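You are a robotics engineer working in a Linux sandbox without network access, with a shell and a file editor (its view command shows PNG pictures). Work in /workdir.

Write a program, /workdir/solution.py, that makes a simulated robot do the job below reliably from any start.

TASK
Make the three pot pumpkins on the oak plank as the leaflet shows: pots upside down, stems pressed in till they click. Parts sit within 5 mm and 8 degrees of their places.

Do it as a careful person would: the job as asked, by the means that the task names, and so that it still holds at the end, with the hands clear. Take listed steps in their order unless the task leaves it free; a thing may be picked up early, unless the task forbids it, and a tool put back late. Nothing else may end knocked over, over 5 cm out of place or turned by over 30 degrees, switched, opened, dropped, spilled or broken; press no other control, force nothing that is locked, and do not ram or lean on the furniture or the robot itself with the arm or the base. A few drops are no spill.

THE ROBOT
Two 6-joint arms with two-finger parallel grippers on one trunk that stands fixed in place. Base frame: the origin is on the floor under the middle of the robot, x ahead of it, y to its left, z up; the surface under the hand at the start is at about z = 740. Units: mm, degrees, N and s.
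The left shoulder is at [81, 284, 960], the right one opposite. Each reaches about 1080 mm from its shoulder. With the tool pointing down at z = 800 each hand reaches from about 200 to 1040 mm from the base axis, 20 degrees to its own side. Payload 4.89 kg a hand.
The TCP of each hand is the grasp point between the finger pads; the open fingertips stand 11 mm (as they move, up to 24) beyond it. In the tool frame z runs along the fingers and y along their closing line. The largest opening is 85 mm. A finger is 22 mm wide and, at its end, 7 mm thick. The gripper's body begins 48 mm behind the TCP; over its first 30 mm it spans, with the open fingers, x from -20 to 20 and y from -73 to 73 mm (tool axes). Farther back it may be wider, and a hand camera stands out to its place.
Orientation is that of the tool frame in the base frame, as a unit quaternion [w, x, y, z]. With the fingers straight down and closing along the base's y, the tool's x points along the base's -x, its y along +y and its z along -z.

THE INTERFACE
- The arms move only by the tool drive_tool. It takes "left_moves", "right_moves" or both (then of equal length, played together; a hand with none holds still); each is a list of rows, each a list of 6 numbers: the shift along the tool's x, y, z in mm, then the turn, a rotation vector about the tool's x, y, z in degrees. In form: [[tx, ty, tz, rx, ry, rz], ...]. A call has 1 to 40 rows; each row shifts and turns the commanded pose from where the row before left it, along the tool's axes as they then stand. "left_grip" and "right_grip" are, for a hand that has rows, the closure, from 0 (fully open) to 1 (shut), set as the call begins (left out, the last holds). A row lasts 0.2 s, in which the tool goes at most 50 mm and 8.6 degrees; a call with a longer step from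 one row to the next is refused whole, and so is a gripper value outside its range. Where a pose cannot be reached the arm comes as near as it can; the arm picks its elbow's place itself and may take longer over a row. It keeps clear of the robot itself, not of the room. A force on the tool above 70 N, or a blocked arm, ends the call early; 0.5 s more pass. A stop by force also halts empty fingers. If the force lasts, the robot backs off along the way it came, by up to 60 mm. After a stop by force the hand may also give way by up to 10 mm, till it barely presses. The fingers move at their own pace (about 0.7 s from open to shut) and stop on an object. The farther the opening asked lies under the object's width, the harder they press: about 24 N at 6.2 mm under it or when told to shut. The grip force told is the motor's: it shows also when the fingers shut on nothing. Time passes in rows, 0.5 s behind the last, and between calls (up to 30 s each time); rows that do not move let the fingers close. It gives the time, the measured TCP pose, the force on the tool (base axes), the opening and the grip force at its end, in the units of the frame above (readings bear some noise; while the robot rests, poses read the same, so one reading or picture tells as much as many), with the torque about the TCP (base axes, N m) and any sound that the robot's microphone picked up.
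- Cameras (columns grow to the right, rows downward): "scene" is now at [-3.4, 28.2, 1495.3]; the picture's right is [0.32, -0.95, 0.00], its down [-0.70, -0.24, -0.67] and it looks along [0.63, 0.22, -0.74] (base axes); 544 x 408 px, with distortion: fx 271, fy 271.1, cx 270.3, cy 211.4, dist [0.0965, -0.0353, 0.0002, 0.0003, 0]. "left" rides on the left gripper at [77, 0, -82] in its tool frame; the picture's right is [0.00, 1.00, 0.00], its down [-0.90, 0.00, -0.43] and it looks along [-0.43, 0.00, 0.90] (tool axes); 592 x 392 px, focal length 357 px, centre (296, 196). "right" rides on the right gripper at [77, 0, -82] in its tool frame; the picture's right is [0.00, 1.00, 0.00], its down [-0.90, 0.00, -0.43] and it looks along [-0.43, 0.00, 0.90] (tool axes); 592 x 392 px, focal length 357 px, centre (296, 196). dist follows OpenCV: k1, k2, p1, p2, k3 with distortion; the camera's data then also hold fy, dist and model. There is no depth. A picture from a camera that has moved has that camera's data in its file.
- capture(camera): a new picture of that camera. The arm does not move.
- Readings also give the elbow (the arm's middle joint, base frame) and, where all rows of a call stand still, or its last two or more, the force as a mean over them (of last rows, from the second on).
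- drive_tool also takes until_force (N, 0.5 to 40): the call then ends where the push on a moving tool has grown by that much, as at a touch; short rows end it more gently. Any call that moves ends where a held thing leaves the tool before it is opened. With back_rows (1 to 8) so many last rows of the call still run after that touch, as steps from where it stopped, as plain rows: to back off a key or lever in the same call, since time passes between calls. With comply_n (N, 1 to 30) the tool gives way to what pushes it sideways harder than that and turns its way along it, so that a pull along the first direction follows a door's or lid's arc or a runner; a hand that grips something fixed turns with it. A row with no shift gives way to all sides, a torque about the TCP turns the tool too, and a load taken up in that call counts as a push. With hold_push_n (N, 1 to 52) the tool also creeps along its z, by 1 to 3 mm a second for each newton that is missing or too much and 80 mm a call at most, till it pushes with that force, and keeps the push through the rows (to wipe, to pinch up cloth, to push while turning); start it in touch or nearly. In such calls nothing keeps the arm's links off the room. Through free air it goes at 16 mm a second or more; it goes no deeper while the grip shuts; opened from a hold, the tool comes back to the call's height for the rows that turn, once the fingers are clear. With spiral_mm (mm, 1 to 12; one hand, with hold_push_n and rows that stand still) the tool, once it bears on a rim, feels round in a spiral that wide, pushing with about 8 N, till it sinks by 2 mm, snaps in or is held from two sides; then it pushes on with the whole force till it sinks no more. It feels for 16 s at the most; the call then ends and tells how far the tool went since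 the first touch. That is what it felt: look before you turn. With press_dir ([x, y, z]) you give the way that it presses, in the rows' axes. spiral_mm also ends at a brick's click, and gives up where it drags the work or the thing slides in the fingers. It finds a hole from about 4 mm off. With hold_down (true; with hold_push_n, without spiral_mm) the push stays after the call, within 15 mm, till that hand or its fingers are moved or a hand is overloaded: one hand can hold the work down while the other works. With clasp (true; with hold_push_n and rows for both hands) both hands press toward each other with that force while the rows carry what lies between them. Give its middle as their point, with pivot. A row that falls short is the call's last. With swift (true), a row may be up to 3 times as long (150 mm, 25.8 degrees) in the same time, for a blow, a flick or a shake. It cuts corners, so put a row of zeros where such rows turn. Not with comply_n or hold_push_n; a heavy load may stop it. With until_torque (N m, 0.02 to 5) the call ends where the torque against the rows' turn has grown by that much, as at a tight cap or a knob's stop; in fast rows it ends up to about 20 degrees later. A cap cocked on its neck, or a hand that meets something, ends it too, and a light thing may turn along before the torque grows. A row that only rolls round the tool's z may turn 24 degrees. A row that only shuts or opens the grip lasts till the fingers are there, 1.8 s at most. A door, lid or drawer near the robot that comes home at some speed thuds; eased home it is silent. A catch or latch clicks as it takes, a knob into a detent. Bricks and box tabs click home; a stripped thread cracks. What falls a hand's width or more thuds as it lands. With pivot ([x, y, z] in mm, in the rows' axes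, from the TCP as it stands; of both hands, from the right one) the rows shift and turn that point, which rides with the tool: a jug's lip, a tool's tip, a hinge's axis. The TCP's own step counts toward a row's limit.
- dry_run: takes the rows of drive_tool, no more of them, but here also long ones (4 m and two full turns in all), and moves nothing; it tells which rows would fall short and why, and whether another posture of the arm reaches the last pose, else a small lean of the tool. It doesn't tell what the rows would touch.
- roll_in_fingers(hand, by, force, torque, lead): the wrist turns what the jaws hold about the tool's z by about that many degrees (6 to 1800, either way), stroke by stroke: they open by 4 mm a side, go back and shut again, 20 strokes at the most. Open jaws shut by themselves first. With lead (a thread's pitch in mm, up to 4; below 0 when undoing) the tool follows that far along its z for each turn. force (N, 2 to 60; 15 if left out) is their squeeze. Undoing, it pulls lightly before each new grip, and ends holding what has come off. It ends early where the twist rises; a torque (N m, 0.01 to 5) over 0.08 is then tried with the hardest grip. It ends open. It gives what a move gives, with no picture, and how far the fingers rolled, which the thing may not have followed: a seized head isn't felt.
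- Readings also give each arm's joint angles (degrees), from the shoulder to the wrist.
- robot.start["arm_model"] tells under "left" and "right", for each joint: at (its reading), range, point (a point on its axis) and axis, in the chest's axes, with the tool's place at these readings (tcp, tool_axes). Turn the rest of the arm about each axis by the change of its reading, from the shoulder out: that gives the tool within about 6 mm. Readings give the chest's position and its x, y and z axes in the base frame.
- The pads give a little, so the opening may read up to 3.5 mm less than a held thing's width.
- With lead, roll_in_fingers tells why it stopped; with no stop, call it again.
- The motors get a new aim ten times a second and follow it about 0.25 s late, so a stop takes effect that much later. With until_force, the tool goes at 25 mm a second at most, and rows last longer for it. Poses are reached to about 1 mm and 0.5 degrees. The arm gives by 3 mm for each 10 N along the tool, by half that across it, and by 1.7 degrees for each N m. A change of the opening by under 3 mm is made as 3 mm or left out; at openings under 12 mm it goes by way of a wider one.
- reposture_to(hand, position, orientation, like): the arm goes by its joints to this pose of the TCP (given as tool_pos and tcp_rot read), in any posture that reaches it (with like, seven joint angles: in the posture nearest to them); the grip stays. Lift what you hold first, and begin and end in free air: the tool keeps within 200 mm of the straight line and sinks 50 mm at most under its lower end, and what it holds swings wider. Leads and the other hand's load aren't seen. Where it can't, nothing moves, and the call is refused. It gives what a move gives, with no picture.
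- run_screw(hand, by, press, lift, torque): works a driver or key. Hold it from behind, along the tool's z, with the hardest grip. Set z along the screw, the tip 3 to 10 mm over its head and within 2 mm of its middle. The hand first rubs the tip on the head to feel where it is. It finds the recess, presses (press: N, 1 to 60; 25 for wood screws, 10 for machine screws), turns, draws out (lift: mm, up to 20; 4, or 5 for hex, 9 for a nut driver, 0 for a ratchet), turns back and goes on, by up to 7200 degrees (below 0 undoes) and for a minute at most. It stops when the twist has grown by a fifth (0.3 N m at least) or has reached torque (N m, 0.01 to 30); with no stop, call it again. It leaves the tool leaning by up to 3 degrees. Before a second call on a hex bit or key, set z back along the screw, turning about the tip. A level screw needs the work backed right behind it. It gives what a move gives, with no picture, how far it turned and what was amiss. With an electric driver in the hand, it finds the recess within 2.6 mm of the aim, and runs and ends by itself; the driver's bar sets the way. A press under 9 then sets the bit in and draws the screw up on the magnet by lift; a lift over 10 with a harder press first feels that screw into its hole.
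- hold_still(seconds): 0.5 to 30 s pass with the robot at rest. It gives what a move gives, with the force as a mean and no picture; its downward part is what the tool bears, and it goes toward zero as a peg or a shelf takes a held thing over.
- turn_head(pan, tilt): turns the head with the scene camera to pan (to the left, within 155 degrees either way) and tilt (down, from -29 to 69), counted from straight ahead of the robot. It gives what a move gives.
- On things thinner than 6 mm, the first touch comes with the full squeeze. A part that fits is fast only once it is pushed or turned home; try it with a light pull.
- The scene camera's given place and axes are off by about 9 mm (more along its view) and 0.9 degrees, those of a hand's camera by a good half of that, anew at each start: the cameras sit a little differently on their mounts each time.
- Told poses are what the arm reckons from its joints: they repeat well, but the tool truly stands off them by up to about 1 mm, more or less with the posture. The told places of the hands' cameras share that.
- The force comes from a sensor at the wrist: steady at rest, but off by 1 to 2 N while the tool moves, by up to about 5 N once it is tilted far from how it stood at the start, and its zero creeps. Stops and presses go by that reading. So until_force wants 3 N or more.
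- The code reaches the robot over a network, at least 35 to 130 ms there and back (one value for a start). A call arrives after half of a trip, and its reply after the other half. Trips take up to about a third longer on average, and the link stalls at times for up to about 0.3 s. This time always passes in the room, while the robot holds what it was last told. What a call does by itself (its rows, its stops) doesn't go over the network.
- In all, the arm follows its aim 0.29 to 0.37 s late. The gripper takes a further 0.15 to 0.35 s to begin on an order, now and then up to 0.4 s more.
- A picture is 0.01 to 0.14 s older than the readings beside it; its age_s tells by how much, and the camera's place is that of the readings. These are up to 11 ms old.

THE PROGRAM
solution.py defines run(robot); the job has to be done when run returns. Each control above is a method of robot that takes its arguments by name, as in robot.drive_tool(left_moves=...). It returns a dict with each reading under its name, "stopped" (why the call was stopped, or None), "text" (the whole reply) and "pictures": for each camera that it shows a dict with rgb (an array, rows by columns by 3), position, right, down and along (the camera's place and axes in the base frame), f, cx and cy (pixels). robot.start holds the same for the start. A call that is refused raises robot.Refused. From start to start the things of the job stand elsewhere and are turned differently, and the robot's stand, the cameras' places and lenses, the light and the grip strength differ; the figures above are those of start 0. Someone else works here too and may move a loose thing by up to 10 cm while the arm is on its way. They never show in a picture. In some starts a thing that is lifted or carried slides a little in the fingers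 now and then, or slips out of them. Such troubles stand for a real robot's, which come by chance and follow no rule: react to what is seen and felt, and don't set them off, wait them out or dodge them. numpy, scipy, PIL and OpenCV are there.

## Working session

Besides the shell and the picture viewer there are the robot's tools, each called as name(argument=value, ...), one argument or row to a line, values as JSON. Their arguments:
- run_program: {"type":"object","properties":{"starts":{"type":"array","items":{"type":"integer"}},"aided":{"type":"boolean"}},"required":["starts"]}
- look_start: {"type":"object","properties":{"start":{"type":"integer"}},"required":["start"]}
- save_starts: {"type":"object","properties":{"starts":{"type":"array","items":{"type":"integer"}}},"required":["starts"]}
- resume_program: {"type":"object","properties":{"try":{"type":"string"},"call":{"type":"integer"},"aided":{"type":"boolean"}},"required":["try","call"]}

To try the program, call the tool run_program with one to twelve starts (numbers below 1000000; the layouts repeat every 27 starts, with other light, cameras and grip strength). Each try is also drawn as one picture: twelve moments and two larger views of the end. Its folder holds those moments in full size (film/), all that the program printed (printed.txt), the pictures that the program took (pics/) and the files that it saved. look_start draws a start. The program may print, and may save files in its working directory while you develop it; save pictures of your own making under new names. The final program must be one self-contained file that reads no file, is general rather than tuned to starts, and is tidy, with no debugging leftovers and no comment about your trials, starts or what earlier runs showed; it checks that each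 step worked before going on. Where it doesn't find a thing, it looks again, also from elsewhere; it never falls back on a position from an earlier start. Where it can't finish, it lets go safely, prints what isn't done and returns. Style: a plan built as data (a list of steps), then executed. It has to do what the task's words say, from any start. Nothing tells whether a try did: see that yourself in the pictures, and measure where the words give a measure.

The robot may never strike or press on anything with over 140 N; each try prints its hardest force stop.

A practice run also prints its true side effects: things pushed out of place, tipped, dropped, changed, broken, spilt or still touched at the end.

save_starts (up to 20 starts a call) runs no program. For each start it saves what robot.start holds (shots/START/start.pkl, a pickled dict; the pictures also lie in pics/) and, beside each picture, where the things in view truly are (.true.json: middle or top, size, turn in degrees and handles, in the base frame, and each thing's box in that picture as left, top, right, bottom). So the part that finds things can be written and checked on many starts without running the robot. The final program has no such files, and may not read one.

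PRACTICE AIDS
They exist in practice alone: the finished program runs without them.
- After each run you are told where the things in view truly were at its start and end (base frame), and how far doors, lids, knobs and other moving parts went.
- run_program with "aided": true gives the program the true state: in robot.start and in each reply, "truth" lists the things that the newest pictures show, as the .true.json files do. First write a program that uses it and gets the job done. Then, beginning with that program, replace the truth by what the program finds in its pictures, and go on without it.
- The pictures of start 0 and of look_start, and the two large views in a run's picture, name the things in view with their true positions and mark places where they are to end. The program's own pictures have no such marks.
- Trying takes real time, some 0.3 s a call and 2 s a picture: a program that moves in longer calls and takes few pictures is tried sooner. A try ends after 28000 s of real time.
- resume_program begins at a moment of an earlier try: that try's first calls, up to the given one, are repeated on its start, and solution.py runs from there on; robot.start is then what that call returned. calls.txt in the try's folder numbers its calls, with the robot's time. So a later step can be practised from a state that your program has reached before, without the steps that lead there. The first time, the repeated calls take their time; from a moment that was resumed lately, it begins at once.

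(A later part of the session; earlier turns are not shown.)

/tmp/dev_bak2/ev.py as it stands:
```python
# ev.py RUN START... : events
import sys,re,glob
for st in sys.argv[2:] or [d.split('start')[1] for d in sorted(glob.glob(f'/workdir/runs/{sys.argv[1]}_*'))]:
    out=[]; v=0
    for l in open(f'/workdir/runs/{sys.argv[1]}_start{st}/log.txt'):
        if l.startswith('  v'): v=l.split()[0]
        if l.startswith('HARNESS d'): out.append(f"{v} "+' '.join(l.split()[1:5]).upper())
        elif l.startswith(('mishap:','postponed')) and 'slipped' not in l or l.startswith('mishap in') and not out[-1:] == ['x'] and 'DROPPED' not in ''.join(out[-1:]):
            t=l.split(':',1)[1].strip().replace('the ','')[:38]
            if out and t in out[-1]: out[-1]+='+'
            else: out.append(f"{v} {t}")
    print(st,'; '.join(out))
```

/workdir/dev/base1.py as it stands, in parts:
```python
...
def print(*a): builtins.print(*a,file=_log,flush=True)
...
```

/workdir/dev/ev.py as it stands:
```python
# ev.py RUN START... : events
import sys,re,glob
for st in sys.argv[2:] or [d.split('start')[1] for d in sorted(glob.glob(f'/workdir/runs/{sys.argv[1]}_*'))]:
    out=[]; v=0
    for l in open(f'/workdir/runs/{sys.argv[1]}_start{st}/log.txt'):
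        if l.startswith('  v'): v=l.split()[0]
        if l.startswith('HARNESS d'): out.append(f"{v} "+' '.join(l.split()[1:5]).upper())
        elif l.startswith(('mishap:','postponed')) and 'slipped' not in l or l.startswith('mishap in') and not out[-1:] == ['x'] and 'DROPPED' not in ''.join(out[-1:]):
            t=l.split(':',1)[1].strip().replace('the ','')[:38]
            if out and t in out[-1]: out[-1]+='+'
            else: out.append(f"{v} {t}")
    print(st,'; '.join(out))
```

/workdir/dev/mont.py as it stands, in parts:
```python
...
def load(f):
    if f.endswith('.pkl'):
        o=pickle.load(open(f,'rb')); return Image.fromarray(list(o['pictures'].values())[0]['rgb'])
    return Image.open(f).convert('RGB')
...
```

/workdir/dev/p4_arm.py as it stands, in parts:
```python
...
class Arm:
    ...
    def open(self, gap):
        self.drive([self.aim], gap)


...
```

run_program(
  starts=[87,88,89,90,91,92,93,94,95,96,97,98],
)

```text
start 87: the program ran to its end; ended at 1228 s after 495 calls; force stops 0; side effects: none; picture: runs/019_start87/film.png
truly, at the start (base frame, mm): oak display plank middle [793.0, 82.0, 752.0], turned -91.0 degrees; large pumpkin pot middle [616.0, 396.0, 790.0], turned -89.0 degrees; burlap collar middle [575.0, -25.0, 761.0], turned -89.0 degrees; green maple leaf middle [671.0, -23.0, 766.0], turned -89.0 degrees; middle pumpkin pot middle [617.0, 286.0, 784.0], turned -89.0 degrees; burlap collar middle [576.0, -115.0, 761.0], turned -89.0 degrees; yellow maple leaf middle [673.0, -113.0, 766.0], turned -89.0 degrees; little pumpkin pot middle [619.0, 189.0, 778.0], turned -89.0 degrees; burlap collar middle [578.0, -205.0, 761.0], turned -89.0 degrees; red maple leaf middle [674.0, -203.0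, 766.0], turned -89.0 degrees; birch twig stem middle [753.0, -182.0, 750.0], turned -56.0 degrees; cork stem middle [739.0, -239.0, 751.0], turned 169.0 degrees; green knob stem middle [677.0, -385.0, 752.0], turned -113.0 degrees; pumpkin parts board middle [621.0, 61.0, 755.0], turned -89.0 degrees; pot pumpkin leaflet middle [952.0, 95.0, 860.0], turned -90.0 degrees; burlap square middle [817.0, -202.0, 741.0], its own corners [[755.0, -152.0, 740.0], [770.0, -261.0, 740.0], [878.0, -250.0, 741.0], [864.0, -142.0, 741.0]], 100% lying open
truly, at the end (base frame, mm): oak display plank middle [793.0, 82.0, 752.0], turned -91.0 degrees; large pumpkin pot middle [793.0, 179.0, 799.0], turned -32.0 degrees; burlap collar middle [794.0, 178.0, 844.0], turned -91.0 degrees; green maple leaf middle [780.0, 188.0, 851.0], turned 60.0 degrees; middle pumpkin pot middle [793.0, 70.0, 793.0], turned 163.0 degrees; burlap collar middle [793.0, 70.0, 832.0], turned -90.0 degrees; yellow maple leaf middle [779.0, 64.0, 839.0], turned 109.0 degrees; little pumpkin pot middle [789.0, -25.0, 787.0], turned -57.0 degrees; burlap collar middle [789.0, -24.0, 820.0], turned -93.0 degrees; red maple leaf middle [775.0, -20.0, 827.0], turned 73.0 degrees; birch twig stem middle [793.0, 178.0, 863.0], turned -91.0 degrees; cork stem middle [793.0, 70.0, 848.0], turned 106.0 degrees; green knob stem middle [789.0, -25.0, 834.0], turned 154.0 degrees
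truly, parts that move: glue gun switch slides from 0 (shut) to 12 (open) mm: 0 at the start, 0 to 0 on the way, 0 at the end
The three pumpkins are made.

start 88: the program ran to its end; ended at 1187 s after 484 calls; force stops 0; side effects: none; picture: runs/019_start88/film.png
truly, at the start (base frame, mm): oak display plank middle [948.0, 230.0, 752.0], turned -90.0 degrees; large pumpkin pot middle [783.0, 573.0, 790.0], turned -92.0 degrees; burlap collar middle [721.0, 155.0, 761.0], turned -92.0 degrees; green maple leaf middle [817.0, 152.0, 766.0], turned -92.0 degrees; middle pumpkin pot middle [779.0, 463.0, 784.0], turned -92.0 degrees; burlap collar middle [717.0, 65.0, 761.0], turned -92.0 degrees; yellow maple leaf middle [814.0, 62.0, 766.0], turned -92.0 degrees; little pumpkin pot middle [775.0, 366.0, 778.0], turned -92.0 degrees; burlap collar middle [714.0, -25.0, 761.0], turned -92.0 degrees; red maple leaf middle [811.0, -28.0, 766.0], turned -92.0 degrees; birch twig stem middle [835.0, -176.0, 749.0], turned 87.0 degrees; cork stem middle [678.0, -154.0, 758.0], turned 12.0 degrees; green knob stem middle [894.0, -70.0, 752.0], turned -19.0 degrees; pumpkin parts board middle [771.0, 238.0, 755.0], turned -92.0 degrees
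truly, at the end (base frame, mm): oak display plank middle [948.0, 230.0, 752.0], turned -90.0 degrees; large pumpkin pot middle [949.0, 328.0, 799.0], turned -76.0 degrees; green maple leaf middle [936.0, 335.0, 851.0], turned 60.0 degrees; middle pumpkin pot middle [948.0, 219.0, 793.0], turned -56.0 degrees; burlap collar middle [948.0, 219.0, 832.0], turned 90.0 degrees; yellow maple leaf middle [933.0, 214.0, 839.0], turned 110.0 degrees; little pumpkin pot middle [949.0, 123.0, 787.0], turned -41.0 degrees; red maple leaf middle [935.0, 128.0, 827.0], turned 76.0 degrees; birch twig stem middle [949.0, 326.0, 863.0], turned -90.0 degrees; cork stem middle [948.0, 219.0, 848.0], turned 128.0 degrees; green knob stem middle [949.0, 123.0, 834.0], turned 158.0 degrees
truly, parts that move: glue gun trigger turns from 0 (shut) to 18 (open) degrees: -0 at the start, -0 to -0 on the way, -0 at the end
The three pumpkins are made.

start 89: the program ran to its end; ended at 1344 s after 539 calls; force stops 0; side effects: none; picture: runs/019_start89/film.png
truly, at the start (base frame, mm): oak display plank middle [948.0, 280.0, 752.0], turned -90.0 degrees; large pumpkin pot middle [753.0, 649.0, 790.0], turned -90.0 degrees; burlap collar middle [705.0, 230.0, 761.0], turned -90.0 degrees; green maple leaf middle [801.0, 229.0, 766.0], turned -90.0 degrees; middle pumpkin pot middle [752.0, 539.0, 784.0], turned -90.0 degrees; burlap collar middle [704.0, 140.0, 761.0], turned -90.0 degrees; yellow maple leaf middle [801.0, 139.0, 766.0], turned -90.0 degrees; little pumpkin pot middle [752.0, 442.0, 778.0], turned -90.0 degrees; burlap collar middle [704.0, 50.0, 761.0], turned -90.0 degrees; red maple leaf middle [801.0, 49.0, 766.0], turned -90.0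 degrees; birch twig stem middle [666.0, -100.0, 749.0], turned 22.0 degrees; cork stem middle [837.0, -156.0, 751.0], turned 154.0 degrees; green knob stem middle [868.0, 2.0, 752.0], turned 101.0 degrees; pumpkin parts board middle [752.0, 314.0, 755.0], turned -90.0 degrees
truly, at the end (base frame, mm): oak display plank middle [949.0, 280.0, 752.0], turned -90.0 degrees; large pumpkin pot middle [948.0, 378.0, 799.0], turned -55.0 degrees; burlap collar middle [948.0, 379.0, 844.0], turned 89.0 degrees; green maple leaf middle [935.0, 385.0, 851.0], turned 60.0 degrees; middle pumpkin pot middle [949.0, 267.0, 793.0], turned -126.0 degrees; burlap collar middle [949.0, 267.0, 832.0], turned 90.0 degrees; yellow maple leaf middle [936.0, 262.0, 839.0], turned 111.0 degrees; little pumpkin pot middle [950.0, 172.0, 787.0], turned -97.0 degrees; burlap collar middle [949.0, 173.0, 820.0], turned -90.0 degrees; red maple leaf middle [936.0, 175.0, 827.0], turned 75.0 degrees; birch twig stem middle [948.0, 377.0, 863.0], turned -91.0 degrees; cork stem middle [949.0, 267.0, 848.0], turned -2.0 degrees; green knob stem middle [950.0, 172.0, 834.0], turned 144.0 degrees
truly, parts that move: glue gun trigger turns from 0 (shut) to 18 (open) degrees: -0 at the start, -0 to -0 on the way, -0 at the end
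The three pumpkins are made.

start 90: the program ran to its end; ended at 1181 s after 484 calls; force stops 0; side effects: none; picture: runs/019_start90/film.png
truly, at the start (base frame, mm): oak display plank middle [848.0, 180.0, 752.0], turned -90.0 degrees; large pumpkin pot middle [661.0, 517.0, 790.0], turned -89.0 degrees; burlap collar middle [621.0, 96.0, 761.0], turned -89.0 degrees; green maple leaf middle [717.0, 98.0, 766.0], turned -89.0 degrees; middle pumpkin pot middle [662.0, 407.0, 784.0], turned -89.0 degrees; burlap collar middle [623.0, 7.0, 761.0], turned -89.0 degrees; yellow maple leaf middle [719.0, 8.0, 766.0], turned -89.0 degrees; little pumpkin pot middle [664.0, 310.0, 778.0], turned -89.0 degrees; burlap collar middle [624.0, -83.0, 761.0], turned -89.0 degrees; red maple leaf middle [721.0, -82.0, 766.0], turned -89.0 degrees; birch twig stem middle [765.0, -243.0, 749.0], turned 51.0 degrees; cork stem middle [705.0, -266.0, 751.0], turned 50.0 degrees; green knob stem middle [575.0, -238.0, 752.0], turned -164.0 degrees; pumpkin parts board middle [666.0, 182.0, 755.0], turned -89.0 degrees
truly, at the end (base frame, mm): oak display plank middle [848.0, 180.0, 752.0], turned -90.0 degrees; large pumpkin pot middle [847.0, 276.0, 799.0], turned 139.0 degrees; burlap collar middle [847.0, 276.0, 844.0], turned 88.0 degrees; green maple leaf middle [833.0, 283.0, 851.0], turned 61.0 degrees; middle pumpkin pot middle [848.0, 168.0, 793.0], turned -74.0 degrees; burlap collar middle [847.0, 169.0, 832.0], turned 90.0 degrees; yellow maple leaf middle [833.0, 164.0, 839.0], turned 110.0 degrees; little pumpkin pot middle [849.0, 72.0, 787.0], turned -54.0 degrees; burlap collar middle [850.0, 73.0, 820.0], turned -90.0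 degrees; red maple leaf middle [835.0, 76.0, 827.0], turned 75.0 degrees; birch twig stem middle [847.0, 275.0, 863.0], turned -91.0 degrees; cork stem middle [848.0, 168.0, 848.0], turned 62.0 degrees; green knob stem middle [849.0, 72.0, 834.0], turned 160.0 degrees
truly, parts that move: glue gun switch slides from 0 (shut) to 12 (open) mm: 0 at the start, 0 to 0 on the way, 0 at the end; glue gun trigger turns from 0 (shut) to 18 (open) degrees: -0 at the start, -0 to -0 on the way, -0 at the end
The three pumpkins are made.

start 91: the program ran to its end; ended at 1189 s after 484 calls; force stops 0; side effects: none; picture: runs/019_start91/film.png
truly, at the start (base frame, mm): oak display plank middle [898.0, 230.0, 752.0], turned -90.0 degrees; large pumpkin pot middle [710.0, 573.0, 790.0], turned -89.0 degrees; burlap collar middle [672.0, 152.0, 761.0], turned -89.0 degrees; green maple leaf middle [768.0, 154.0, 766.0], turned -89.0 degrees; middle pumpkin pot middle [713.0, 463.0, 784.0], turned -89.0 degrees; burlap collar middle [673.0, 62.0, 761.0], turned -89.0 degrees; yellow maple leaf middle [770.0, 64.0, 766.0], turned -89.0 degrees; little pumpkin pot middle [714.0, 366.0, 778.0], turned -89.0 degrees; burlap collar middle [675.0, -28.0, 761.0], turned -89.0 degrees; red maple leaf middle [772.0, -26.0, 766.0], turned -89.0 degrees; birch twig stem middle [682.0, -179.0, 749.0], turned -46.0 degrees; cork stem middle [625.0, -197.0, 751.0], turned 131.0 degrees; green knob stem middle [796.0, -234.0, 752.0], turned -19.0 degrees; pumpkin parts board middle [717.0, 238.0, 755.0], turned -89.0 degrees
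truly, at the end (base frame, mm): oak display plank middle [898.0, 230.0, 752.0], turned -90.0 degrees; large pumpkin pot middle [899.0, 329.0, 799.0], turned -165.0 degrees; burlap collar middle [898.0, 329.0, 844.0], turned 89.0 degrees; green maple leaf middle [887.0, 336.0, 851.0], turned 60.0 degrees; middle pumpkin pot middle [898.0, 219.0, 793.0], turned -53.0 degrees; burlap collar middle [898.0, 218.0, 832.0], turned 88.0 degrees; yellow maple leaf middle [884.0, 213.0, 839.0], turned 110.0 degrees; little pumpkin pot middle [898.0, 123.0, 787.0], turned -94.0 degrees; burlap collar middle [898.0, 123.0, 820.0], turned -90.0 degrees; red maple leaf middle [885.0, 127.0, 827.0], turned 75.0 degrees; birch twig stem middle [899.0, 328.0, 863.0], turned -91.0 degrees; cork stem middle [898.0, 219.0, 848.0], turned 57.0 degrees; green knob stem middle [898.0, 123.0, 834.0], turned 147.0 degrees
truly, parts that move: glue gun trigger turns from 0 (shut) to 18 (open) degrees: -0 at the start, -0 to -0 on the way, -0 at the end
The three pumpkins are made.

start 92: the program ran to its end; ended at 1288 s after 510 calls; force stops 0; side effects: none; picture: runs/019_start92/film.png
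truly, at the start (base frame, mm): oak display plank middle [898.0, 130.0, 752.0], turned -90.0 degrees; large pumpkin pot middle [725.0, 465.0, 790.0], turned -90.0 degrees; burlap collar middle [678.0, 45.0, 761.0], turned -90.0 degrees; green maple leaf middle [774.0, 45.0, 766.0], turned -90.0 degrees; middle pumpkin pot middle [725.0, 355.0, 784.0], turned -90.0 degrees; burlap collar middle [678.0, -45.0, 761.0], turned -90.0 degrees; yellow maple leaf middle [774.0, -45.0, 766.0], turned -90.0 degrees; little pumpkin pot middle [725.0, 258.0, 778.0], turned -90.0 degrees; burlap collar middle [678.0, -135.0, 761.0], turned -90.0 degrees; red maple leaf middle [774.0, -135.0, 766.0], turned -90.0 degrees; birch twig stem middle [589.0, -38.0, 749.0], turned -108.0 degrees; cork stem middle [609.0, -191.0, 751.0], turned -155.0 degrees; green knob stem middle [873.0, -93.0, 752.0], turned 17.0 degrees; pumpkin parts board middle [725.0, 130.0, 755.0], turned -90.0 degrees; cabinet handle middle [905.0, 425.0, 758.0], turned -78.0 degrees
truly, at the end (base frame, mm): oak display plank middle [898.0, 130.0, 752.0], turned -90.0 degrees; large pumpkin pot middle [897.0, 228.0, 799.0], turned -32.0 degrees; green maple leaf middle [884.0, 235.0, 851.0], turned 60.0 degrees; middle pumpkin pot middle [899.0, 117.0, 793.0], turned -86.0 degrees; yellow maple leaf middle [886.0, 111.0, 839.0], turned 110.0 degrees; little pumpkin pot middle [900.0, 21.0, 787.0], turned -98.0 degrees; red maple leaf middle [888.0, 25.0, 827.0], turned 76.0 degrees; birch twig stem middle [897.0, 226.0, 863.0], turned -89.0 degrees; cork stem middle [899.0, 117.0, 848.0], turned -179.0 degrees; green knob stem middle [900.0, 21.0, 834.0], turned -169.0 degrees
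truly, parts that move: glue gun trigger turns from 0 (shut) to 18 (open) degrees: -0 at the start, -0 to -0 on the way, -0 at the end
The three pumpkins are made.

start 93: the program ran to its end; ended at 1170 s after 487 calls; force stops 0; side effects: none; picture: runs/019_start93/film.png
truly, at the start (base frame, mm): oak display plank middle [898.0, 180.0, 752.0], turned -90.0 degrees; large pumpkin pot middle [733.0, 562.0, 790.0], turned -91.0 degrees; burlap collar middle [679.0, 143.0, 761.0], turned -91.0 degrees; green maple leaf middle [775.0, 141.0, 766.0], turned -91.0 degrees; middle pumpkin pot middle [731.0, 452.0, 784.0], turned -91.0 degrees; burlap collar middle [677.0, 53.0, 761.0], turned -91.0 degrees; yellow maple leaf middle [773.0, 51.0, 766.0], turned -91.0 degrees; little pumpkin pot middle [729.0, 355.0, 778.0], turned -91.0 degrees; burlap collar middle [675.0, -37.0, 761.0], turned -91.0 degrees; red maple leaf middle [772.0, -39.0, 766.0], turned -91.0 degrees; birch twig stem middle [756.0, -207.0, 749.0], turned -107.0 degrees; cork stem middle [812.0, -199.0, 751.0], turned -65.0 degrees; green knob stem middle [703.0, -184.0, 755.0], turned -10.0 degrees; pumpkin parts board middle [727.0, 227.0, 755.0], turned -91.0 degrees; cabinet handle middle [905.0, 475.0, 758.0], turned -78.0 degrees
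truly, at the end (base frame, mm): oak display plank middle [898.0, 180.0, 752.0], turned -90.0 degrees; large pumpkin pot middle [897.0, 277.0, 799.0], turned -166.0 degrees; burlap collar middle [896.0, 278.0, 844.0], turned 90.0 degrees; green maple leaf middle [885.0, 284.0, 851.0], turned 60.0 degrees; middle pumpkin pot middle [897.0, 168.0, 793.0], turned -108.0 degrees; burlap collar middle [897.0, 169.0, 832.0], turned 90.0 degrees; yellow maple leaf middle [884.0, 162.0, 839.0], turned 110.0 degrees; little pumpkin pot middle [898.0, 74.0, 787.0], turned -81.0 degrees; burlap collar middle [899.0, 75.0, 820.0], turned 87.0 degrees; red maple leaf middle [884.0, 79.0, 827.0], turned 73.0 degrees; birch twig stem middle [897.0, 276.0, 863.0], turned -90.0 degrees; cork stem middle [897.0, 168.0, 848.0], turned 50.0 degrees; green knob stem middle [898.0, 74.0, 834.0], turned 155.0 degrees
truly, parts that move: glue gun switch slides from 0 (shut) to 12 (open) mm: 0 at the start, 0 to 0 on the way, 0 at the end; glue gun trigger turns from 0 (shut) to 18 (open) degrees: -0 at the start, -0 to -0 on the way, -0 at the end
The three pumpkins are made.

start 94: the program ran to its end; ended at 800 s after 192 calls; force stops 0; side effects: none; picture: runs/019_start94/film.png
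truly, at the start (base frame, mm): oak display plank middle [941.0, 241.0, 752.0], turned -91.0 degrees; large pumpkin pot middle [773.0, 595.0, 790.0], turned -92.0 degrees; burlap collar middle [715.0, 176.0, 761.0], turned -92.0 degrees; green maple leaf middle [812.0, 173.0, 766.0], turned -92.0 degrees; middle pumpkin pot middle [771.0, 485.0, 784.0], turned -92.0 degrees; burlap collar middle [713.0, 86.0, 761.0], turned -92.0 degrees; yellow maple leaf middle [809.0, 83.0, 766.0], turned -92.0 degrees; little pumpkin pot middle [768.0, 388.0, 778.0], turned -92.0 degrees; burlap collar middle [711.0, -4.0, 761.0], turned -92.0 degrees; red maple leaf middle [807.0, -6.0, 766.0], turned -92.0 degrees; birch twig stem middle [689.0, -169.0, 749.0], turned 77.0 degrees; cork stem middle [889.0, -144.0, 751.0], turned -25.0 degrees; green knob stem middle [871.0, -105.0, 755.0], turned -81.0 degrees; burlap square middle [967.0, -52.0, 741.0], its own corners [[905.0, -2.0, 740.0], [920.0, -111.0, 740.0], [1028.0, -100.0, 741.0], [1014.0, 8.0, 741.0]], 100% lying open
truly, at the end (base frame, mm): oak display plank middle [941.0, 241.0, 752.0], turned -91.0 degrees; large pumpkin pot middle [773.0, 595.0, 790.0], turned -92.0 degrees; burlap collar middle [715.0, 176.0, 761.0], turned -92.0 degrees; green maple leaf middle [812.0, 173.0, 766.0], turned -92.0 degrees; middle pumpkin pot middle [771.0, 485.0, 784.0], turned -92.0 degrees; burlap collar middle [713.0, 86.0, 761.0], turned -92.0 degrees; yellow maple leaf middle [809.0, 83.0, 766.0], turned -92.0 degrees; little pumpkin pot middle [768.0, 388.0, 778.0], turned -92.0 degrees; burlap collar middle [711.0, -4.0, 761.0], turned -92.0 degrees; red maple leaf middle [807.0, -6.0, 766.0], turned -92.0 degrees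; birch twig stem middle [689.0, -169.0, 749.0], turned 77.0 degrees; cork stem middle [889.0, -144.0, 751.0], turned -25.0 degrees; green knob stem middle [871.0, -105.0, 755.0], turned -81.0 degrees
truly, parts that move: glue gun switch slides from 0 (shut) to 12 (open) mm: 0 at the start, 0 to 0 on the way, 0 at the end; glue gun trigger turns from 0 (shut) to 18 (open) degrees: -0 at the start, -0 to -0 on the way, -0 at the end
Stopped: the birch stem was not found.
Not done: large pot, middle pot, little pot, first collar, second collar, third collar, green leaf, yellow leaf, red leaf, birch stem, cork stem, knob stem.

start 95: the program ran to its end; ended at 1324 s after 559 calls; force stops 0; side effects: none; picture: runs/019_start95/film.png
truly, at the start (base frame, mm): oak display plank middle [948.0, 130.0, 752.0], turned -90.0 degrees; large pumpkin pot middle [763.0, 500.0, 790.0], turned -88.0 degrees; burlap collar middle [729.0, 78.0, 761.0], turned -88.0 degrees; green maple leaf middle [825.0, 81.0, 766.0], turned -88.0 degrees; middle pumpkin pot middle [766.0, 390.0, 784.0], turned -88.0 degrees; burlap collar middle [731.0, -12.0, 761.0], turned -88.0 degrees; yellow maple leaf middle [828.0, -9.0, 766.0], turned -88.0 degrees; little pumpkin pot middle [769.0, 293.0, 778.0], turned -88.0 degrees; burlap collar middle [734.0, -102.0, 761.0], turned -88.0 degrees; red maple leaf middle [830.0, -99.0, 766.0], turned -88.0 degrees; birch twig stem middle [876.0, -292.0, 749.0], turned -120.0 degrees; cork stem middle [889.0, -151.0, 751.0], turned 11.0 degrees; green knob stem middle [645.0, -218.0, 752.0], turned -176.0 degrees; pumpkin parts board middle [773.0, 165.0, 755.0], turned -88.0 degrees; cabinet handle middle [955.0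, 425.0, 758.0], turned -78.0 degrees; burlap square middle [967.0, -152.0, 741.0], its own corners [[905.0, -102.0, 740.0], [920.0, -211.0, 740.0], [1028.0, -200.0, 741.0], [1014.0, -92.0, 741.0]], 100% lying open
truly, at the end (base frame, mm): oak display plank middle [948.0, 130.0, 752.0], turned -90.0 degrees; large pumpkin pot middle [946.0, 228.0, 799.0], turned -130.0 degrees; burlap collar middle [946.0, 228.0, 844.0], turned 90.0 degrees; green maple leaf middle [933.0, 234.0, 851.0], turned 60.0 degrees; middle pumpkin pot middle [948.0, 118.0, 793.0], turned -123.0 degrees; burlap collar middle [948.0, 117.0, 832.0], turned -92.0 degrees; yellow maple leaf middle [933.0, 113.0, 839.0], turned 109.0 degrees; little pumpkin pot middle [949.0, 22.0, 787.0], turned -82.0 degrees; burlap collar middle [949.0, 22.0, 820.0], turned -90.0 degrees; red maple leaf middle [936.0, 25.0, 827.0], turned 75.0 degrees; birch twig stem middle [946.0, 226.0, 863.0], turned -90.0 degrees; cork stem middle [948.0, 118.0, 848.0], turned 77.0 degrees; green knob stem middle [949.0, 22.0, 834.0], turned 129.0 degrees
truly, parts that move: glue gun switch slides from 0 (shut) to 12 (open) mm: 0 at the start, 0 to 0 on the way, 0 at the end; glue gun trigger turns from 0 (shut) to 18 (open) degrees: -0 at the start, -0 to -0 on the way, -0 at the end
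The three pumpkins are made.

start 96: the program ran to its end; ended at 2178 s after 839 calls; force stops 0; side effects: pumpkin stem cork on the floor; picture: runs/019_start96/film.png
truly, at the start (base frame, mm): oak display plank middle [998.0, 130.0, 752.0], turned -90.0 degrees; large pumpkin pot middle [827.0, 484.0, 790.0], turned -90.0 degrees; burlap collar middle [780.0, 64.0, 761.0], turned -90.0 degrees; green maple leaf middle [877.0, 64.0, 766.0], turned -90.0 degrees; middle pumpkin pot middle [827.0, 374.0, 784.0], turned -90.0 degrees; burlap collar middle [780.0, -26.0, 761.0], turned -90.0 degrees; yellow maple leaf middle [877.0, -26.0, 766.0], turned -90.0 degrees; little pumpkin pot middle [827.0, 277.0, 778.0], turned -90.0 degrees; burlap collar middle [781.0, -116.0, 761.0], turned -90.0 degrees; red maple leaf middle [877.0, -116.0, 766.0], turned -90.0 degrees; birch twig stem middle [878.0, -298.0, 749.0], turned 17.0 degrees; cork stem middle [700.0, -70.0, 751.0], turned 146.0 degrees; green knob stem middle [743.0, -291.0, 752.0], turned 4.0 degrees; pumpkin parts board middle [827.0, 149.0, 755.0], turned -90.0 degrees
truly, at the end (base frame, mm): oak display plank middle [998.0, 130.0, 752.0], turned -90.0 degrees; large pumpkin pot middle [997.0, 229.0, 799.0], turned 136.0 degrees; green maple leaf middle [985.0, 237.0, 851.0], turned 60.0 degrees; middle pumpkin pot middle [998.0, 118.0, 793.0], turned -79.0 degrees; yellow maple leaf middle [983.0, 113.0, 839.0], turned 110.0 degrees; little pumpkin pot middle [1000.0, 22.0, 787.0], turned -161.0 degrees; red maple leaf middle [985.0, 26.0, 827.0], turned 75.0 degrees; birch twig stem middle [997.0, 228.0, 863.0], turned -90.0 degrees; cork stem middle [500.0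, -92.0, 11.0], turned -71.0 degrees; green knob stem middle [1000.0, 22.0, 834.0], turned -145.0 degrees
truly, parts that move: glue gun trigger turns from 0 (shut) to 18 (open) degrees: -0 at the start, -0 to -0 on the way, -0 at the end; glue gun switch slides from 0 (shut) to 12 (open) mm: 0 at the start, 0 to 0 on the way, 0 at the end
Stopped: the cork stem was not found.
Not done: cork stem.

start 97: the program ran to its end; ended at 1283 s after 504 calls; force stops 0; side effects: none; picture: runs/019_start97/film.png
truly, at the start (base frame, mm): oak display plank middle [798.0, 80.0, 752.0], turned -90.0 degrees; large pumpkin pot middle [627.0, 434.0, 790.0], turned -92.0 degrees; burlap collar middle [568.0, 16.0, 761.0], turned -92.0 degrees; green maple leaf middle [664.0, 13.0, 766.0], turned -92.0 degrees; middle pumpkin pot middle [623.0, 325.0, 784.0], turned -92.0 degrees; burlap collar middle [565.0, -74.0, 761.0], turned -92.0 degrees; yellow maple leaf middle [662.0, -77.0, 766.0], turned -92.0 degrees; little pumpkin pot middle [621.0, 228.0, 778.0], turned -92.0 degrees; burlap collar middle [563.0, -164.0, 761.0], turned -92.0 degrees; red maple leaf middle [659.0, -167.0, 766.0], turned -92.0 degrees; birch twig stem middle [680.0, -315.0, 749.0], turned 104.0 degrees; cork stem middle [612.0, -358.0, 751.0], turned -132.0 degrees; green knob stem middle [630.0, -282.0, 761.0], turned 22.0 degrees; pumpkin parts board middle [617.0, 100.0, 755.0], turned -92.0 degrees; burlap square middle [817.0, -202.0, 741.0], its own corners [[755.0, -152.0, 740.0], [770.0, -261.0, 740.0], [878.0, -250.0, 741.0], [864.0, -142.0, 741.0]], 100% lying open; cabinet handle middle [805.0, 375.0, 758.0], turned -78.0 degrees
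truly, at the end (base frame, mm): oak display plank middle [798.0, 80.0, 752.0], turned -90.0 degrees; large pumpkin pot middle [797.0, 177.0, 799.0], turned 156.0 degrees; burlap collar middle [797.0, 177.0, 844.0], turned 87.0 degrees; green maple leaf middle [783.0, 185.0, 851.0], turned 61.0 degrees; middle pumpkin pot middle [799.0, 69.0, 793.0], turned -71.0 degrees; burlap collar middle [800.0, 68.0, 832.0], turned 87.0 degrees; yellow maple leaf middle [786.0, 64.0, 839.0], turned 109.0 degrees; little pumpkin pot middle [798.0, -28.0, 787.0], turned -71.0 degrees; red maple leaf middle [783.0, -24.0, 827.0], turned 75.0 degrees; birch twig stem middle [797.0, 176.0, 863.0], turned -90.0 degrees; cork stem middle [799.0, 69.0, 848.0], turned 30.0 degrees; green knob stem middle [798.0, -28.0, 834.0], turned -165.0 degrees
truly, parts that move: glue gun switch slides from 0 (shut) to 12 (open) mm: 0 at the start, 0 to 0 on the way, 0 at the end; glue gun trigger turns from 0 (shut) to 18 (open) degrees: -0 at the start, -0 to -0 on the way, -0 at the end
The three pumpkins are made.

start 98: the program ran to its end; ended at 1202 s after 486 calls; force stops 0; side effects: none; picture: runs/019_start98/film.png
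truly, at the start (base frame, mm): oak display plank middle [790.0, 85.0, 752.0], turned -88.0 degrees; large pumpkin pot middle [610.0, 399.0, 790.0], turned -89.0 degrees; burlap collar middle [569.0, -22.0, 761.0], turned -89.0 degrees; green maple leaf middle [666.0, -20.0, 766.0], turned -89.0 degrees; middle pumpkin pot middle [612.0, 289.0, 784.0], turned -89.0 degrees; burlap collar middle [570.0, -112.0, 761.0], turned -89.0 degrees; yellow maple leaf middle [667.0, -110.0, 766.0], turned -89.0 degrees; little pumpkin pot middle [613.0, 192.0, 778.0], turned -89.0 degrees; burlap collar middle [572.0, -202.0, 761.0], turned -89.0 degrees; red maple leaf middle [668.0, -200.0, 766.0], turned -89.0 degrees; birch twig stem middle [573.0, -357.0, 749.0], turned -107.0 degrees; cork stem middle [748.0, -252.0, 751.0], turned 35.0 degrees; green knob stem middle [666.0, -347.0, 755.0], turned -171.0 degrees; pumpkin parts board middle [615.0, 64.0, 755.0], turned -89.0 degrees
truly, at the end (base frame, mm): oak display plank middle [790.0, 86.0, 752.0], turned -88.0 degrees; large pumpkin pot middle [787.0, 183.0, 799.0], turned 112.0 degrees; burlap collar middle [788.0, 184.0, 844.0], turned 90.0 degrees; green maple leaf middle [774.0, 190.0, 851.0], turned 62.0 degrees; middle pumpkin pot middle [790.0, 73.0, 793.0], turned -106.0 degrees; burlap collar middle [790.0, 73.0, 832.0], turned 92.0 degrees; yellow maple leaf middle [776.0, 68.0, 839.0], turned 112.0 degrees; little pumpkin pot middle [795.0, -22.0, 787.0], turned -96.0 degrees; burlap collar middle [796.0, -22.0, 820.0], turned 92.0 degrees; red maple leaf middle [783.0, -19.0, 827.0], turned 77.0 degrees; birch twig stem middle [787.0, 181.0, 863.0], turned -88.0 degrees; cork stem middle [790.0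, 73.0, 848.0], turned -118.0 degrees; green knob stem middle [795.0, -22.0, 834.0], turned 175.0 degrees
The three pumpkins are made.
```

```bash
cd /workdir; python3 dev/ev.py 019; grep -v "^  d" runs/019_start94/log.txt | cut -c1-150 | head -90
```

```text
87 v138 there is too little room round cork st
88 v44 little pot is not where it was
89 v20 large pot is not where it was
90 v136 cork stem is not where it was
91 v20 large pot is not where it was
92 v142 cork stem slipped out of fingers
93 
94 
95 v26 left hand found no free way; v150 there is too little room round cork st
96 v92 green leaf slipped out of fingers; v169 cork stem slipped out of fingers; v206 cork stem was not found++
97 v115 there is too little room round birch s
98 v135 there is too little room round cork st
  v0 call 3 real 5
  v1 call 6 real 13
    try 0.78 [759.6 260.  755.5] 0.28 1137
    try 0.75 [759.6 250.  755.5] 0.28 1133
    try 0.74 [769.6 260.  755.5] 0.26 1132
    try 0.73 [769.6 250.  755.5] 0.28 1127
    try 0.73 [769.6 260.  755.5] 0.26 1132
    try 0.72 [769.6 250.  755.5] 0.26 1126
    try 0.66 [789.6 260.  755.5] 0.17 1109
    try 0.65 [789.6 250.  755.5] 0.15 1105
    try 0.78 [929.6 240.  752.6] 0.28 486
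    try 0.77 [939.6 230.  752.6] 0.25 487
    try 0.76 [929.6 230.  752.6] 0.26 486
    try 0.75 [939.6 240.  752.6] 0.25 487
    try 0.69 [939.6 220.  752.6] 0.21 509
    try 0.66 [939.6 210.  752.6] 0.22 504
    try 0.63 [939.6 240.  752.6] 0.26 484
    try 0.63 [939.6 230.  752.6] 0.26 483
first board m=0.28 e=0.43 n=1137 at [761.  263.6 753.9] tilt 0 yaw -92
first plank m=0.28 e=0.41 n=485 at [931.  244.4 752.9] tilt 0 yaw -91
  v2 call 8 real 60
  v3 call 10 real 64
  v4 call 12 real 69
  v5 call 14 real 73
  v6 call 16 real 82
  v7 call 18 real 86
  v8 call 20 real 92
  v9 call 22 real 96
calibrated left [ 5.   2.3  5.4  0.1 -0.1 -0.5] 455 0.2
  v10 call 25 real 171
  v11 call 27 real 176
  v12 call 29 real 180
  v13 call 31 real 184
  v14 call 33 real 189
  v15 call 35 real 196
  v16 call 37 real 202
  v17 call 39 real 209
calibrated right [-1.8  2.6  1.6 -0.3 -0.3  0.3] 1783 0.16
stock board m=0.43 e=0.59 n=3493 at [765.1 259.6 754.8] tilt 0 yaw -92
stock plank m=0.47 e=0.61 n=1893 at [942.1 240.9 752.4] tilt 0 yaw -91
stock large pot m=0.46 e=0.73 n=248 at [774.4 595.1 790. ] tilt 180 yaw -92
stock middle pot m=0.52 e=0.73 n=318 at [771.5 485.  784. ] tilt 180 yaw -92
stock little pot m=0.46 e=0.71 n=817 at [768.8 388.  778. ] tilt 180 yaw -92
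stock first collar m=0.43 e=0.56 n=1129 at [716.  176.3 760.8] tilt 0 yaw -91
stock second collar m=0.35 e=0.55 n=1493 at [712.9  86.2 760.7] tilt 0 yaw -92
stock third collar m=0.30 e=0.58 n=1373 at [710.2  -4.  760.9] tilt 0 yaw -91
stock green leaf m=0.50 e=0.67 n=1121 at [812.9 173.7 766.1] tilt 0 yaw -92
stock yellow leaf m=0.45 e=0.70 n=1253 at [810.4  83.7 765.8] tilt 0 yaw -92
stock red leaf m=0.37 e=0.69 n=1512 at [807.2  -6.5 765.9] tilt 0 yaw -92
    try 0.46 [707.   -1.2 793. ] 0.13 1009
    try 0.42 [710.    1.8 791.3] 0.11 897
    try 0.38 [714.9 -28.2 780.1] 0.11 964
    try 0.37 [710.    1.8 772.9] 0.13 1089
    try 0.36 [723.8  16.1 778.6] 0.11 804
    try 0.35 [697.   10.5 765.1] 0.11 1035
    try 0.35 [710.   -7.2 773.1] 0.1 1174
    try 0.35 [717.9  19.8 760.1] 0.14 1052
stock birch stem m=0.14 e=0.28 n=1089 at [718.2  20.  764.4] tilt 87 yaw 150
    try 0.36 [711.9 -13.2 770.1] 0.1 958
    try 0.34 [704.   -1.2 788.2] 0.06 810
    try 0.34 [711.9  -7.2 772.1] 0.1 947
    try 0.34 [711.9 -13.2 770.1] 0.1 974
    try 0.33 [708.8   7.1 784.5] 0.05 1106
    try 0.33 [718.  -13.5 783.6] 0.08 878
    try 0.27 [1064.9  145.3  767. ] 0.16 215
    try 0.14 [699.8 -70.9 780.7] 0.05 887
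stock cork stem m=0.19 e=0.32 n=216 at [1066.9  149.5  771. ] tilt 180 yaw 0
stock knob stem m=0.00 e=0.00 n=0
  v18 call 42 real 721
  v19 call 44 real 725
    try 0.56 [938.5 228.1 768.6] 0.28 238
    try 0.55 [936.5 135.8 768.5] 0.23 319
    try 0.49 [732.5  -5.2 752.3] 0.24 123
    try 0.48 [720.5   6.8 760.2] 0.35 96
    try 0.46 [729.5   3.8 756.2] 0.3 112
    try 0.44 [732.5 -14.2 752.3] 0.22 108
    try 0.41 [924.5 228.8 768.6] 0.25 253
    try 0.41 [951.5 333.8 768.8] 0.19 317
search third collar m=0.36 e=0.48 n=83 at [713.5   4.3 760.9] tilt 0 yaw 39
  v20 call 46 real 758
  v21 call 48 real 762
measure third collar m=0.28 e=0.29 n=277 at [713.8   4.4 758.8] tilt 31 yaw 35
    try 0.74 [710.8  -3.9 765.2] 0.55 282
    try 0.6 [953.8 -21.9 743.6] 0.26 154
    try 0.58 [962.8 -24.9 743.6] 0.28 121
    try 0.41 [896.9 105.3 761.2] 0.17 116
    try 0.4 [887.9 105.3 761.2] 0.19 150
    try 0.36 [725.8 -24.9 752.3] 0.15 241
    try 0.36 [716.8 -30.9 752.3] 0.14 249
    try 0.34 [806.8 -81.9 774.8] 0.15 244
```

```bash
cd /workdir && awk '/STEP.*cork/{f=1} f' runs/019_start96/log.txt | grep -v "    try" | cut -c1-230 | head -90; cat dev/ov.py
```

```text
STEP Step(picture=5, action='press_home', part='cork stem', boss=1, turn=0) call 510
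  d511 t=1253.3 l n=32 to [966.8 168.2 910.4] err [-0.7 -0.2  0.3] F [-0.1, -0.9, -0.3] gap 85.2 0.2 {'_grip': 0.0}  
  v162 call 512 real 2163
  d513 t=1257.0 l n=14 to [928.2  77.1 898.3] err [0.  0.1 0.2] F [0.1, -0.2, -1.1] gap 85.2 0.0 {'_grip': 0.0}  
  v163 call 514 real 2167
measure middle pot m=0.52 e=0.64 n=257 at [997.2 117.4 793. ] tilt 0 yaw -75
  d515 t=1261.0 l n=14 to [963.6 144.5 935.2] err [ 0.4 -0.   0.1] F [-0.2, -1.3, -0.5] gap 85.2 0.0 {'_grip': 0.0}  
  v164 call 516 real 2172
  d517 t=1264.7 l n=14 to [935.7  84.5 927.2] err [-1.   0.4 -0.9] F [0.3, -0.5, -0.5] gap 85.2 0.1 {'_grip': 0.0}  
  v165 call 518 real 2178
measure yellow leaf m=0.56 e=0.72 n=266 at [982.5 112.  838.6] tilt 0 yaw 110
sits? yellow leaf [-0.   0.8  1.7] 0.0 0.0
  d519 t=1268.5 l n=14 to [700.4 -71.8 844.5] err [ 0.6 -0.9  0.9] F [0.7, -0.3, 0.0] gap 85.2 0.1 {'_grip': 0.0}  
  v166 call 520 real 2182
  d521 t=1272.7 l n=17 to [700.4 -68.  844.5] err [-0.  -0.3  0.3] F [0.3, -0.5, 0.3] gap 85.2 0.0 {'_grip': 0.0}  
  v167 call 522 real 2187
measure cork stem m=0.59 e=0.64 n=290 at [699.1 -70.6 750.6] tilt 90 yaw -124
plan cork stem 46 6 [(0, 'L', 25, np.float64(0.4), 2.1, 1.1, 30), (256, 'L', 25, np.float64(0.4), 1.4, 5.0, 60)]
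  d523 t=1280.7 l n=26 to [725.5 -32.  816.1] err [0.2 0.1 0. ] F [-0.1, -1.2, 0.6] gap 85.2 0.2 {'_grip': 0.0}  
  v168 call 524 real 2197
confirm cork stem m=0.61 e=0.75 n=122 at [699.5 -70.8 750.7] tilt 90 yaw -124
  d525 t=1282.5 l n=1 to [725.4 -33.  814.3] err [-0.5  0.4 -0. ] F [0.1, -1.1, 0.5] gap 37.6 0.0 {'_grip': 0.56}  
  d526 t=1283.5 l n=1 to [725.4 -33.  814.3] err [-0.5  0.4 -0. ] F [0.3, -1.2, 0.4] gap 37.6 0.0 {'_grip': 0.56}  
  d527 t=1287.0 l n=14 to [710.3 -55.  768.6] err [-0.3 -0.2 -0.3] F [0.5, -0.5, 0.5] gap 37.6 0.0 {'force': 6}  
  d528 t=1288.5 l n=1 to [710.3 -55.  768.6] err [-0.4 -0.3 -0.3] F [0.6, -0.8, 0.8] gap 21.6 36.9 {'_grip': 1.0}  
  d529 t=1290.3 l n=5 to [710.3 -55.  798.6] err [-0.5  0.7  0.2] F [0.0, -0.5, -0.3] gap 21.6 36.7 {}  
  v169 call 530 real 2209
hold cork stem m=0.35 e=0.68 n=74 at [700.  -68.7 782. ] tilt 90 yaw 69 change [ 0.3 -0.  -1.5 -0.1  0.7 -0.4]
plan cork stem 47 2 [(0, 'L', 46, np.float64(0.4), 0.0, 0.5, 31), (256, 'L', 46, np.float64(0.4), 1.8, 3.3, 59)]
  d531 t=1295.8 l n=40 to [871.2 103.2 883.4] err [ -88.2 -118.7  -58.9] F [-0.1, -1.0, -0.6] gap 0.0 29.6 {} stopped in row 13 (left hand): the held thing left the tool; the commanded pose is now the 
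mishap in hand: the cork stem slipped out of the fingers
mishap: the cork stem slipped out of the fingers
  d532 t=1297.8 l n=6 to [753.6  28.9 980.6] err [-0.   0.1  0.4] F [0.0, -0.5, -0.1] gap 85.2 0.1 {'_grip': 0.0}  ['heard: thud']
  v170 call 533 real 2223
  d534 t=1302.0 l n=17 to [753.6 -90.2 980.6] err [ 0.5 -0.1 -1. ] F [0.2, -0.3, 0.2] gap 85.2 0.1 {'_grip': 0.0}  
  v171 call 535 real 2228
search cork stem m=0.31 e=0.39 n=159 at [1039.7 -123.4  750.6] tilt 90 yaw -76
  d536 t=1311.0 l n=17 to [752.9  99.  980. ] err [-0.8  0.3  0.7] F [0.0, -0.6, 0.1] gap 85.2 0.1 {'_grip': 0.0}  
  v172 call 537 real 2240
  d538 t=1315.2 l n=17 to [752.9 -20.2 980. ] err [-0.9  0.1 -0.7] F [0.1, 0.1, 0.6] gap 85.2 0.0 {'_grip': 0.0}  
  v173 call 539 real 2244
search cork stem m=0.33 e=0.39 n=261 at [1017.1 -106.8  747. ] tilt 80 yaw 2
  d540 t=1324.1 l n=17 to [ 500.  560. 1120.] err [ 0.1 -1.1  3.4] F [0.3, -0.7, -0.1] gap 85.2 0.0 {'_grip': 0.0}  
  d541 t=1327.6 r n=14 to [ 753.2 -121.   980. ] err [ 0.1  0.6 -0.1] F [-1.0, 0.9, 0.2] gap 84.8 0.0 {'_grip': 0.0}  
  v174 call 542 real 2258
  d543 t=1331.9 r n=17 to [ 753.2 -240.1  980. ] err [ 0.3 -0.4  0. ] F [-0.6, 0.2, 0.3] gap 84.8 0.1 {'_grip': 0.0}  
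  v175 call 544 real 2263
search cork stem m=0.42 e=0.46 n=145 at [1040.  -120.5  751.9] tilt 108 yaw -73
  d545 t=1339.3 r n=13 to [ 996.4 -108.9  834.3] err [-0.4 -0.2 -0.5] F [-1.6, -0.5, -1.4] gap 84.8 0.0 {'_grip': 0.0}  
  v176 call 546 real 2274
  d547 t=1342.2 r n=10 to [1008.1 -152.4  834.3] err [ 0.1 -0.3  0.7] F [-2.4, -1.0, -0.5] gap 84.8 0.1 {'_grip': 0.0}  
  v177 call 548 real 2278
measure cork stem m=0.17 e=0.25 n=298 at [1040.2 -120.2  752.7] tilt 108 yaw -73
search near cork stem m=0.27 e=0.33 n=288 at [1042.8 -161.1  750.3] tilt 92 yaw -79
  d549 t=1350.0 r n=25 to [1005.4 -155.1  832.1] err [ 0.4  0.1 -1.3] F [-1.6, -1.0, 0.3] gap 84.8 0.0 {'_grip': 0.0}  
  v178 call 550 real 2288
  d551 t=1354.9 r n=20 to [ 994.9 -120.5  834.3] err [0.2 0.2 0.9] F [-1.8, -0.5, -1.6] gap 84.8 0.1 {'_grip': 0.0}  
  v179 call 552 real 2293
  d553 t=1360.4 r n=23 to [ 980.  -104.5  822.4] err [ 0.5  0.2 -0.2] F [-1.5, -0.1, -0.9] gap 84.8 0.1 {'_grip': 0.0}  
  v180 call 554 real 2300
measure cork stem m=0.18 e=0.25 n=414 at [1040.4 -125.5  755.3] tilt 111 yaw -74
search near cork stem m=0.26 e=0.31 n=381 at [1033.6 -124.8  748.5] tilt 94 yaw -88
  d555 t=1369.4 r n=25 to [855.3  77.8 942. ] err [-0.9 -0.9  0.1] F [-1.2, -0.4, -0.4] gap 84.8 0.1 {'_grip': 0.0}  
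  v181 call 556 real 2310
  d557 t=1372.7 r n=12 to [923.8 -87.5 942. ] err [ 0.1  0.1 -0. ] F [-1.4, -0.8, 0.5] gap 84.8 0.1 {'_grip': 0.0}  
  v182 call 558 real 2314
search cork stem m=0.31 e=0.37 n=305 at [1025.  -107.8  743.3] tilt 85 yaw 0
  d559 t=1379.8 r n=16 to [893.7 -76.3 942. ] err [0.9 0.  0. ] F [-0.9, 0.9, -0.7] gap 84.8 0.0 {'_grip': 0.0}  
  v183 call 560 real 2325
  d561 t=1383.9 r n=16 to [ 942.9 -275.1  964.4] err [-1.3 -0.1  0.5] F [-1.2, 0.2, 0.6] gap 84.8 0.0 {'_grip': 0.0}  
  v184 call 562 real 2330
search cork stem m=0.29 e=0.36 n=296 at [1023.1 -130.2  749.7] tilt 80 yaw 29
  d563 t=1390.9 r n=15 to [ 500. -560. 1120.] err [-0.1  0.3 -0.9] F [-0.4, 1.1, 0.2] gap 84.8 0.0 {'_grip': 0.0}  
  d564 t=1393.9 l n=11 to [752.5 319.  980.1] err [ 0.4  1.  -1.3] F [0.0, 0.0, -0.1] gap 85.2 0.1 {'_grip': 0.0}  
  v185 call 565 real 2345
  d566 t=1398.2 l n=17 to [752.5 199.8 980.1] err [ 0.1  0.4 -0.7] F [0.1, -0.1, 0.3] gap 85.2 0.1 {'_grip': 0.0}  
  v186 call 567 real 2350
search cork stem m=0.37 e=0.42 n=98 at [859.8 -18.6 777.7] tilt 99 yaw -65
  d568 t=1406.7 l n=17 to [852.7  -6.4 870.5] err [0.1 0.5 0.3] F [0.4, -0.1, 0.2] gap 85.2 0.0 {'_grip': 0.0}  
  v187 call 569 real 2364
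  d570 t=1410.8 l n=16 to [838.5 -39.9 866.7] err [ 0.2 -0.3  0.5] F [-0.4, 0.5, -0.3] gap 85.2 0.1 {'_grip': 0.0}  
  v188 call 571 real 2369
measure cork stem m=0.15 e=0.18 n=288 at [860.1 -25.  778.2] tilt 102 yaw -66
search near cork stem m=0.28 e=0.32 n=229 at [1023.2 -117.3  749.8] tilt 89 yaw 157
  d572 t=1419.0 l n=22 to [867.6  10.4 866.7] err [-0.1  0.1 -0.7] F [0.0, -1.0, 0.3] gap 85.2 0.0 {'_grip': 0.0}  
  v189 call 573 real 2381
  d574 t=1423.1 l n=16 to [845.7 -18.6 870.5] err [-0.2  0.   0.9] F [0.7, -0.1, -0.3] gap 85.2 0.2 {'_grip': 0.0}  
  v190 call 575 real 2386
  d576 t=1427.3 l n=17 to [850.6  -2.6 869.8] err [ 0.3  0.7 -0.6] F [0.6, -0.9, 0.2] gap 85.2 0.0 {'_grip': 0.0}  
  v191 call 577 real 2392
# ov.py run:start:view:thing ...  overlay of the believed pose (held or placed)
exec(open('dev/lib2.py').read())
import sys
ims=[]; full='-f' in sys.argv
for a in sys.argv[1:]:
    if a[0]=='-': continue
    run,st,n,k=a.split(':'); b,arm,v=restore(f'runs/{run}_start{st}',int(n)); th=[t for t in b.things.values() if t.name.startswith(k)][0]
    T=v.tool@arm.grip if arm.held is th else th.pose
    sol=b.placed(th)+([(arm.held.shape,v.tool@arm.grip)] if arm.held not in (None,th) else [])
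    if T is None: im=v.rgb.copy()
    elif full:
        im=v.rgb.copy()
        for p in v.outline(th.shape,T,sol,4)[1]: cv2.circle(im,tuple(np.int32(p*16)),14,(0,255,255),-1,cv2.LINE_AA,4)
    else: im=overlay(v,[(th.shape,T)],size=400,pad=30,solids=sol,step=2.5)
    if T is not None:
        print(a,'agree',round(agreement(th.kind,T,[v],sol),2),[(c,len(ch),round(float(norm(np.median(ch,0))),2),round(heading(np.median(ch,0)))) for c,p in th.kind.colours for ch in [sample(v.chroma,v.project(apply(T,p)))[v.sees(apply(T,p),sol)]] if len(ch)])
    cv2.putText(im,a,(4,14),0,.45,(255,0,255)); ims.append(im)
sheet(ims,2 if full else 3)
```

```bash
cd /workdir && export OMP_NUM_THREADS=1 && python3 - <<'EOF'
import pickle,glob,numpy as np,cv2
ims=[]
for n in (0,1,5,12,13,14):
    o=pickle.load(open(f'runs/019_start94/v{n:03d}.pkl','rb')); print(n,o['arm'],o['cast'].round(3)); ims.append(o['picture']['rgb'])
cv2.imwrite('pics/a.png',np.vstack([np.hstack(ims[i:i+2]) for i in (0,2,4)])[...,::-1])
for d in sorted(glob.glob('runs/019_*')):
    print(d,[pickle.load(open(f'{d}/v{n:03d}.pkl','rb'))['cast'].round(2).tolist() for n in (0,1)])
EOF
```

```text
0 right [0.173 0.289]
1 left [-0.002  0.009]
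5 left [-0.002  0.009]
12 right [0.173 0.289]
13 right [0.173 0.289]
14 right [0.173 0.289]
runs/019_start87 [[0.03999999910593033, 0.029999999329447746], [0.03999999910593033, 0.019999999552965164]]
runs/019_start88 [[0.029999999329447746, 0.029999999329447746], [0.05000000074505806, 0.05000000074505806]]
runs/019_start89 [[0.029999999329447746, 0.009999999776482582], [0.0, -0.0]]
runs/019_start90 [[0.019999999552965164, -0.03999999910593033], [0.019999999552965164, -0.03999999910593033]]
runs/019_start91 [[0.009999999776482582, 0.019999999552965164], [0.07999999821186066, 0.03999999910593033]]
runs/019_start92 [[0.05999999865889549, 0.03999999910593033], [0.05999999865889549, 0.03999999910593033]]
runs/019_start93 [[-0.05000000074505806, -0.03999999910593033], [-0.009999999776482582, 0.0]]
runs/019_start94 [[0.17000000178813934, 0.28999999165534973], [-0.0, 0.009999999776482582]]
runs/019_start95 [[0.07000000029802322, 0.03999999910593033], [0.07000000029802322, 0.05000000074505806]]
runs/019_start96 [[0.05000000074505806, 0.019999999552965164], [0.05000000074505806, 0.029999999329447746]]
runs/019_start97 [[-0.009999999776482582, 0.009999999776482582], [0.0, 0.019999999552965164]]
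runs/019_start98 [[-0.029999999329447746, -0.019999999552965164], [0.009999999776482582, -0.019999999552965164]]
```

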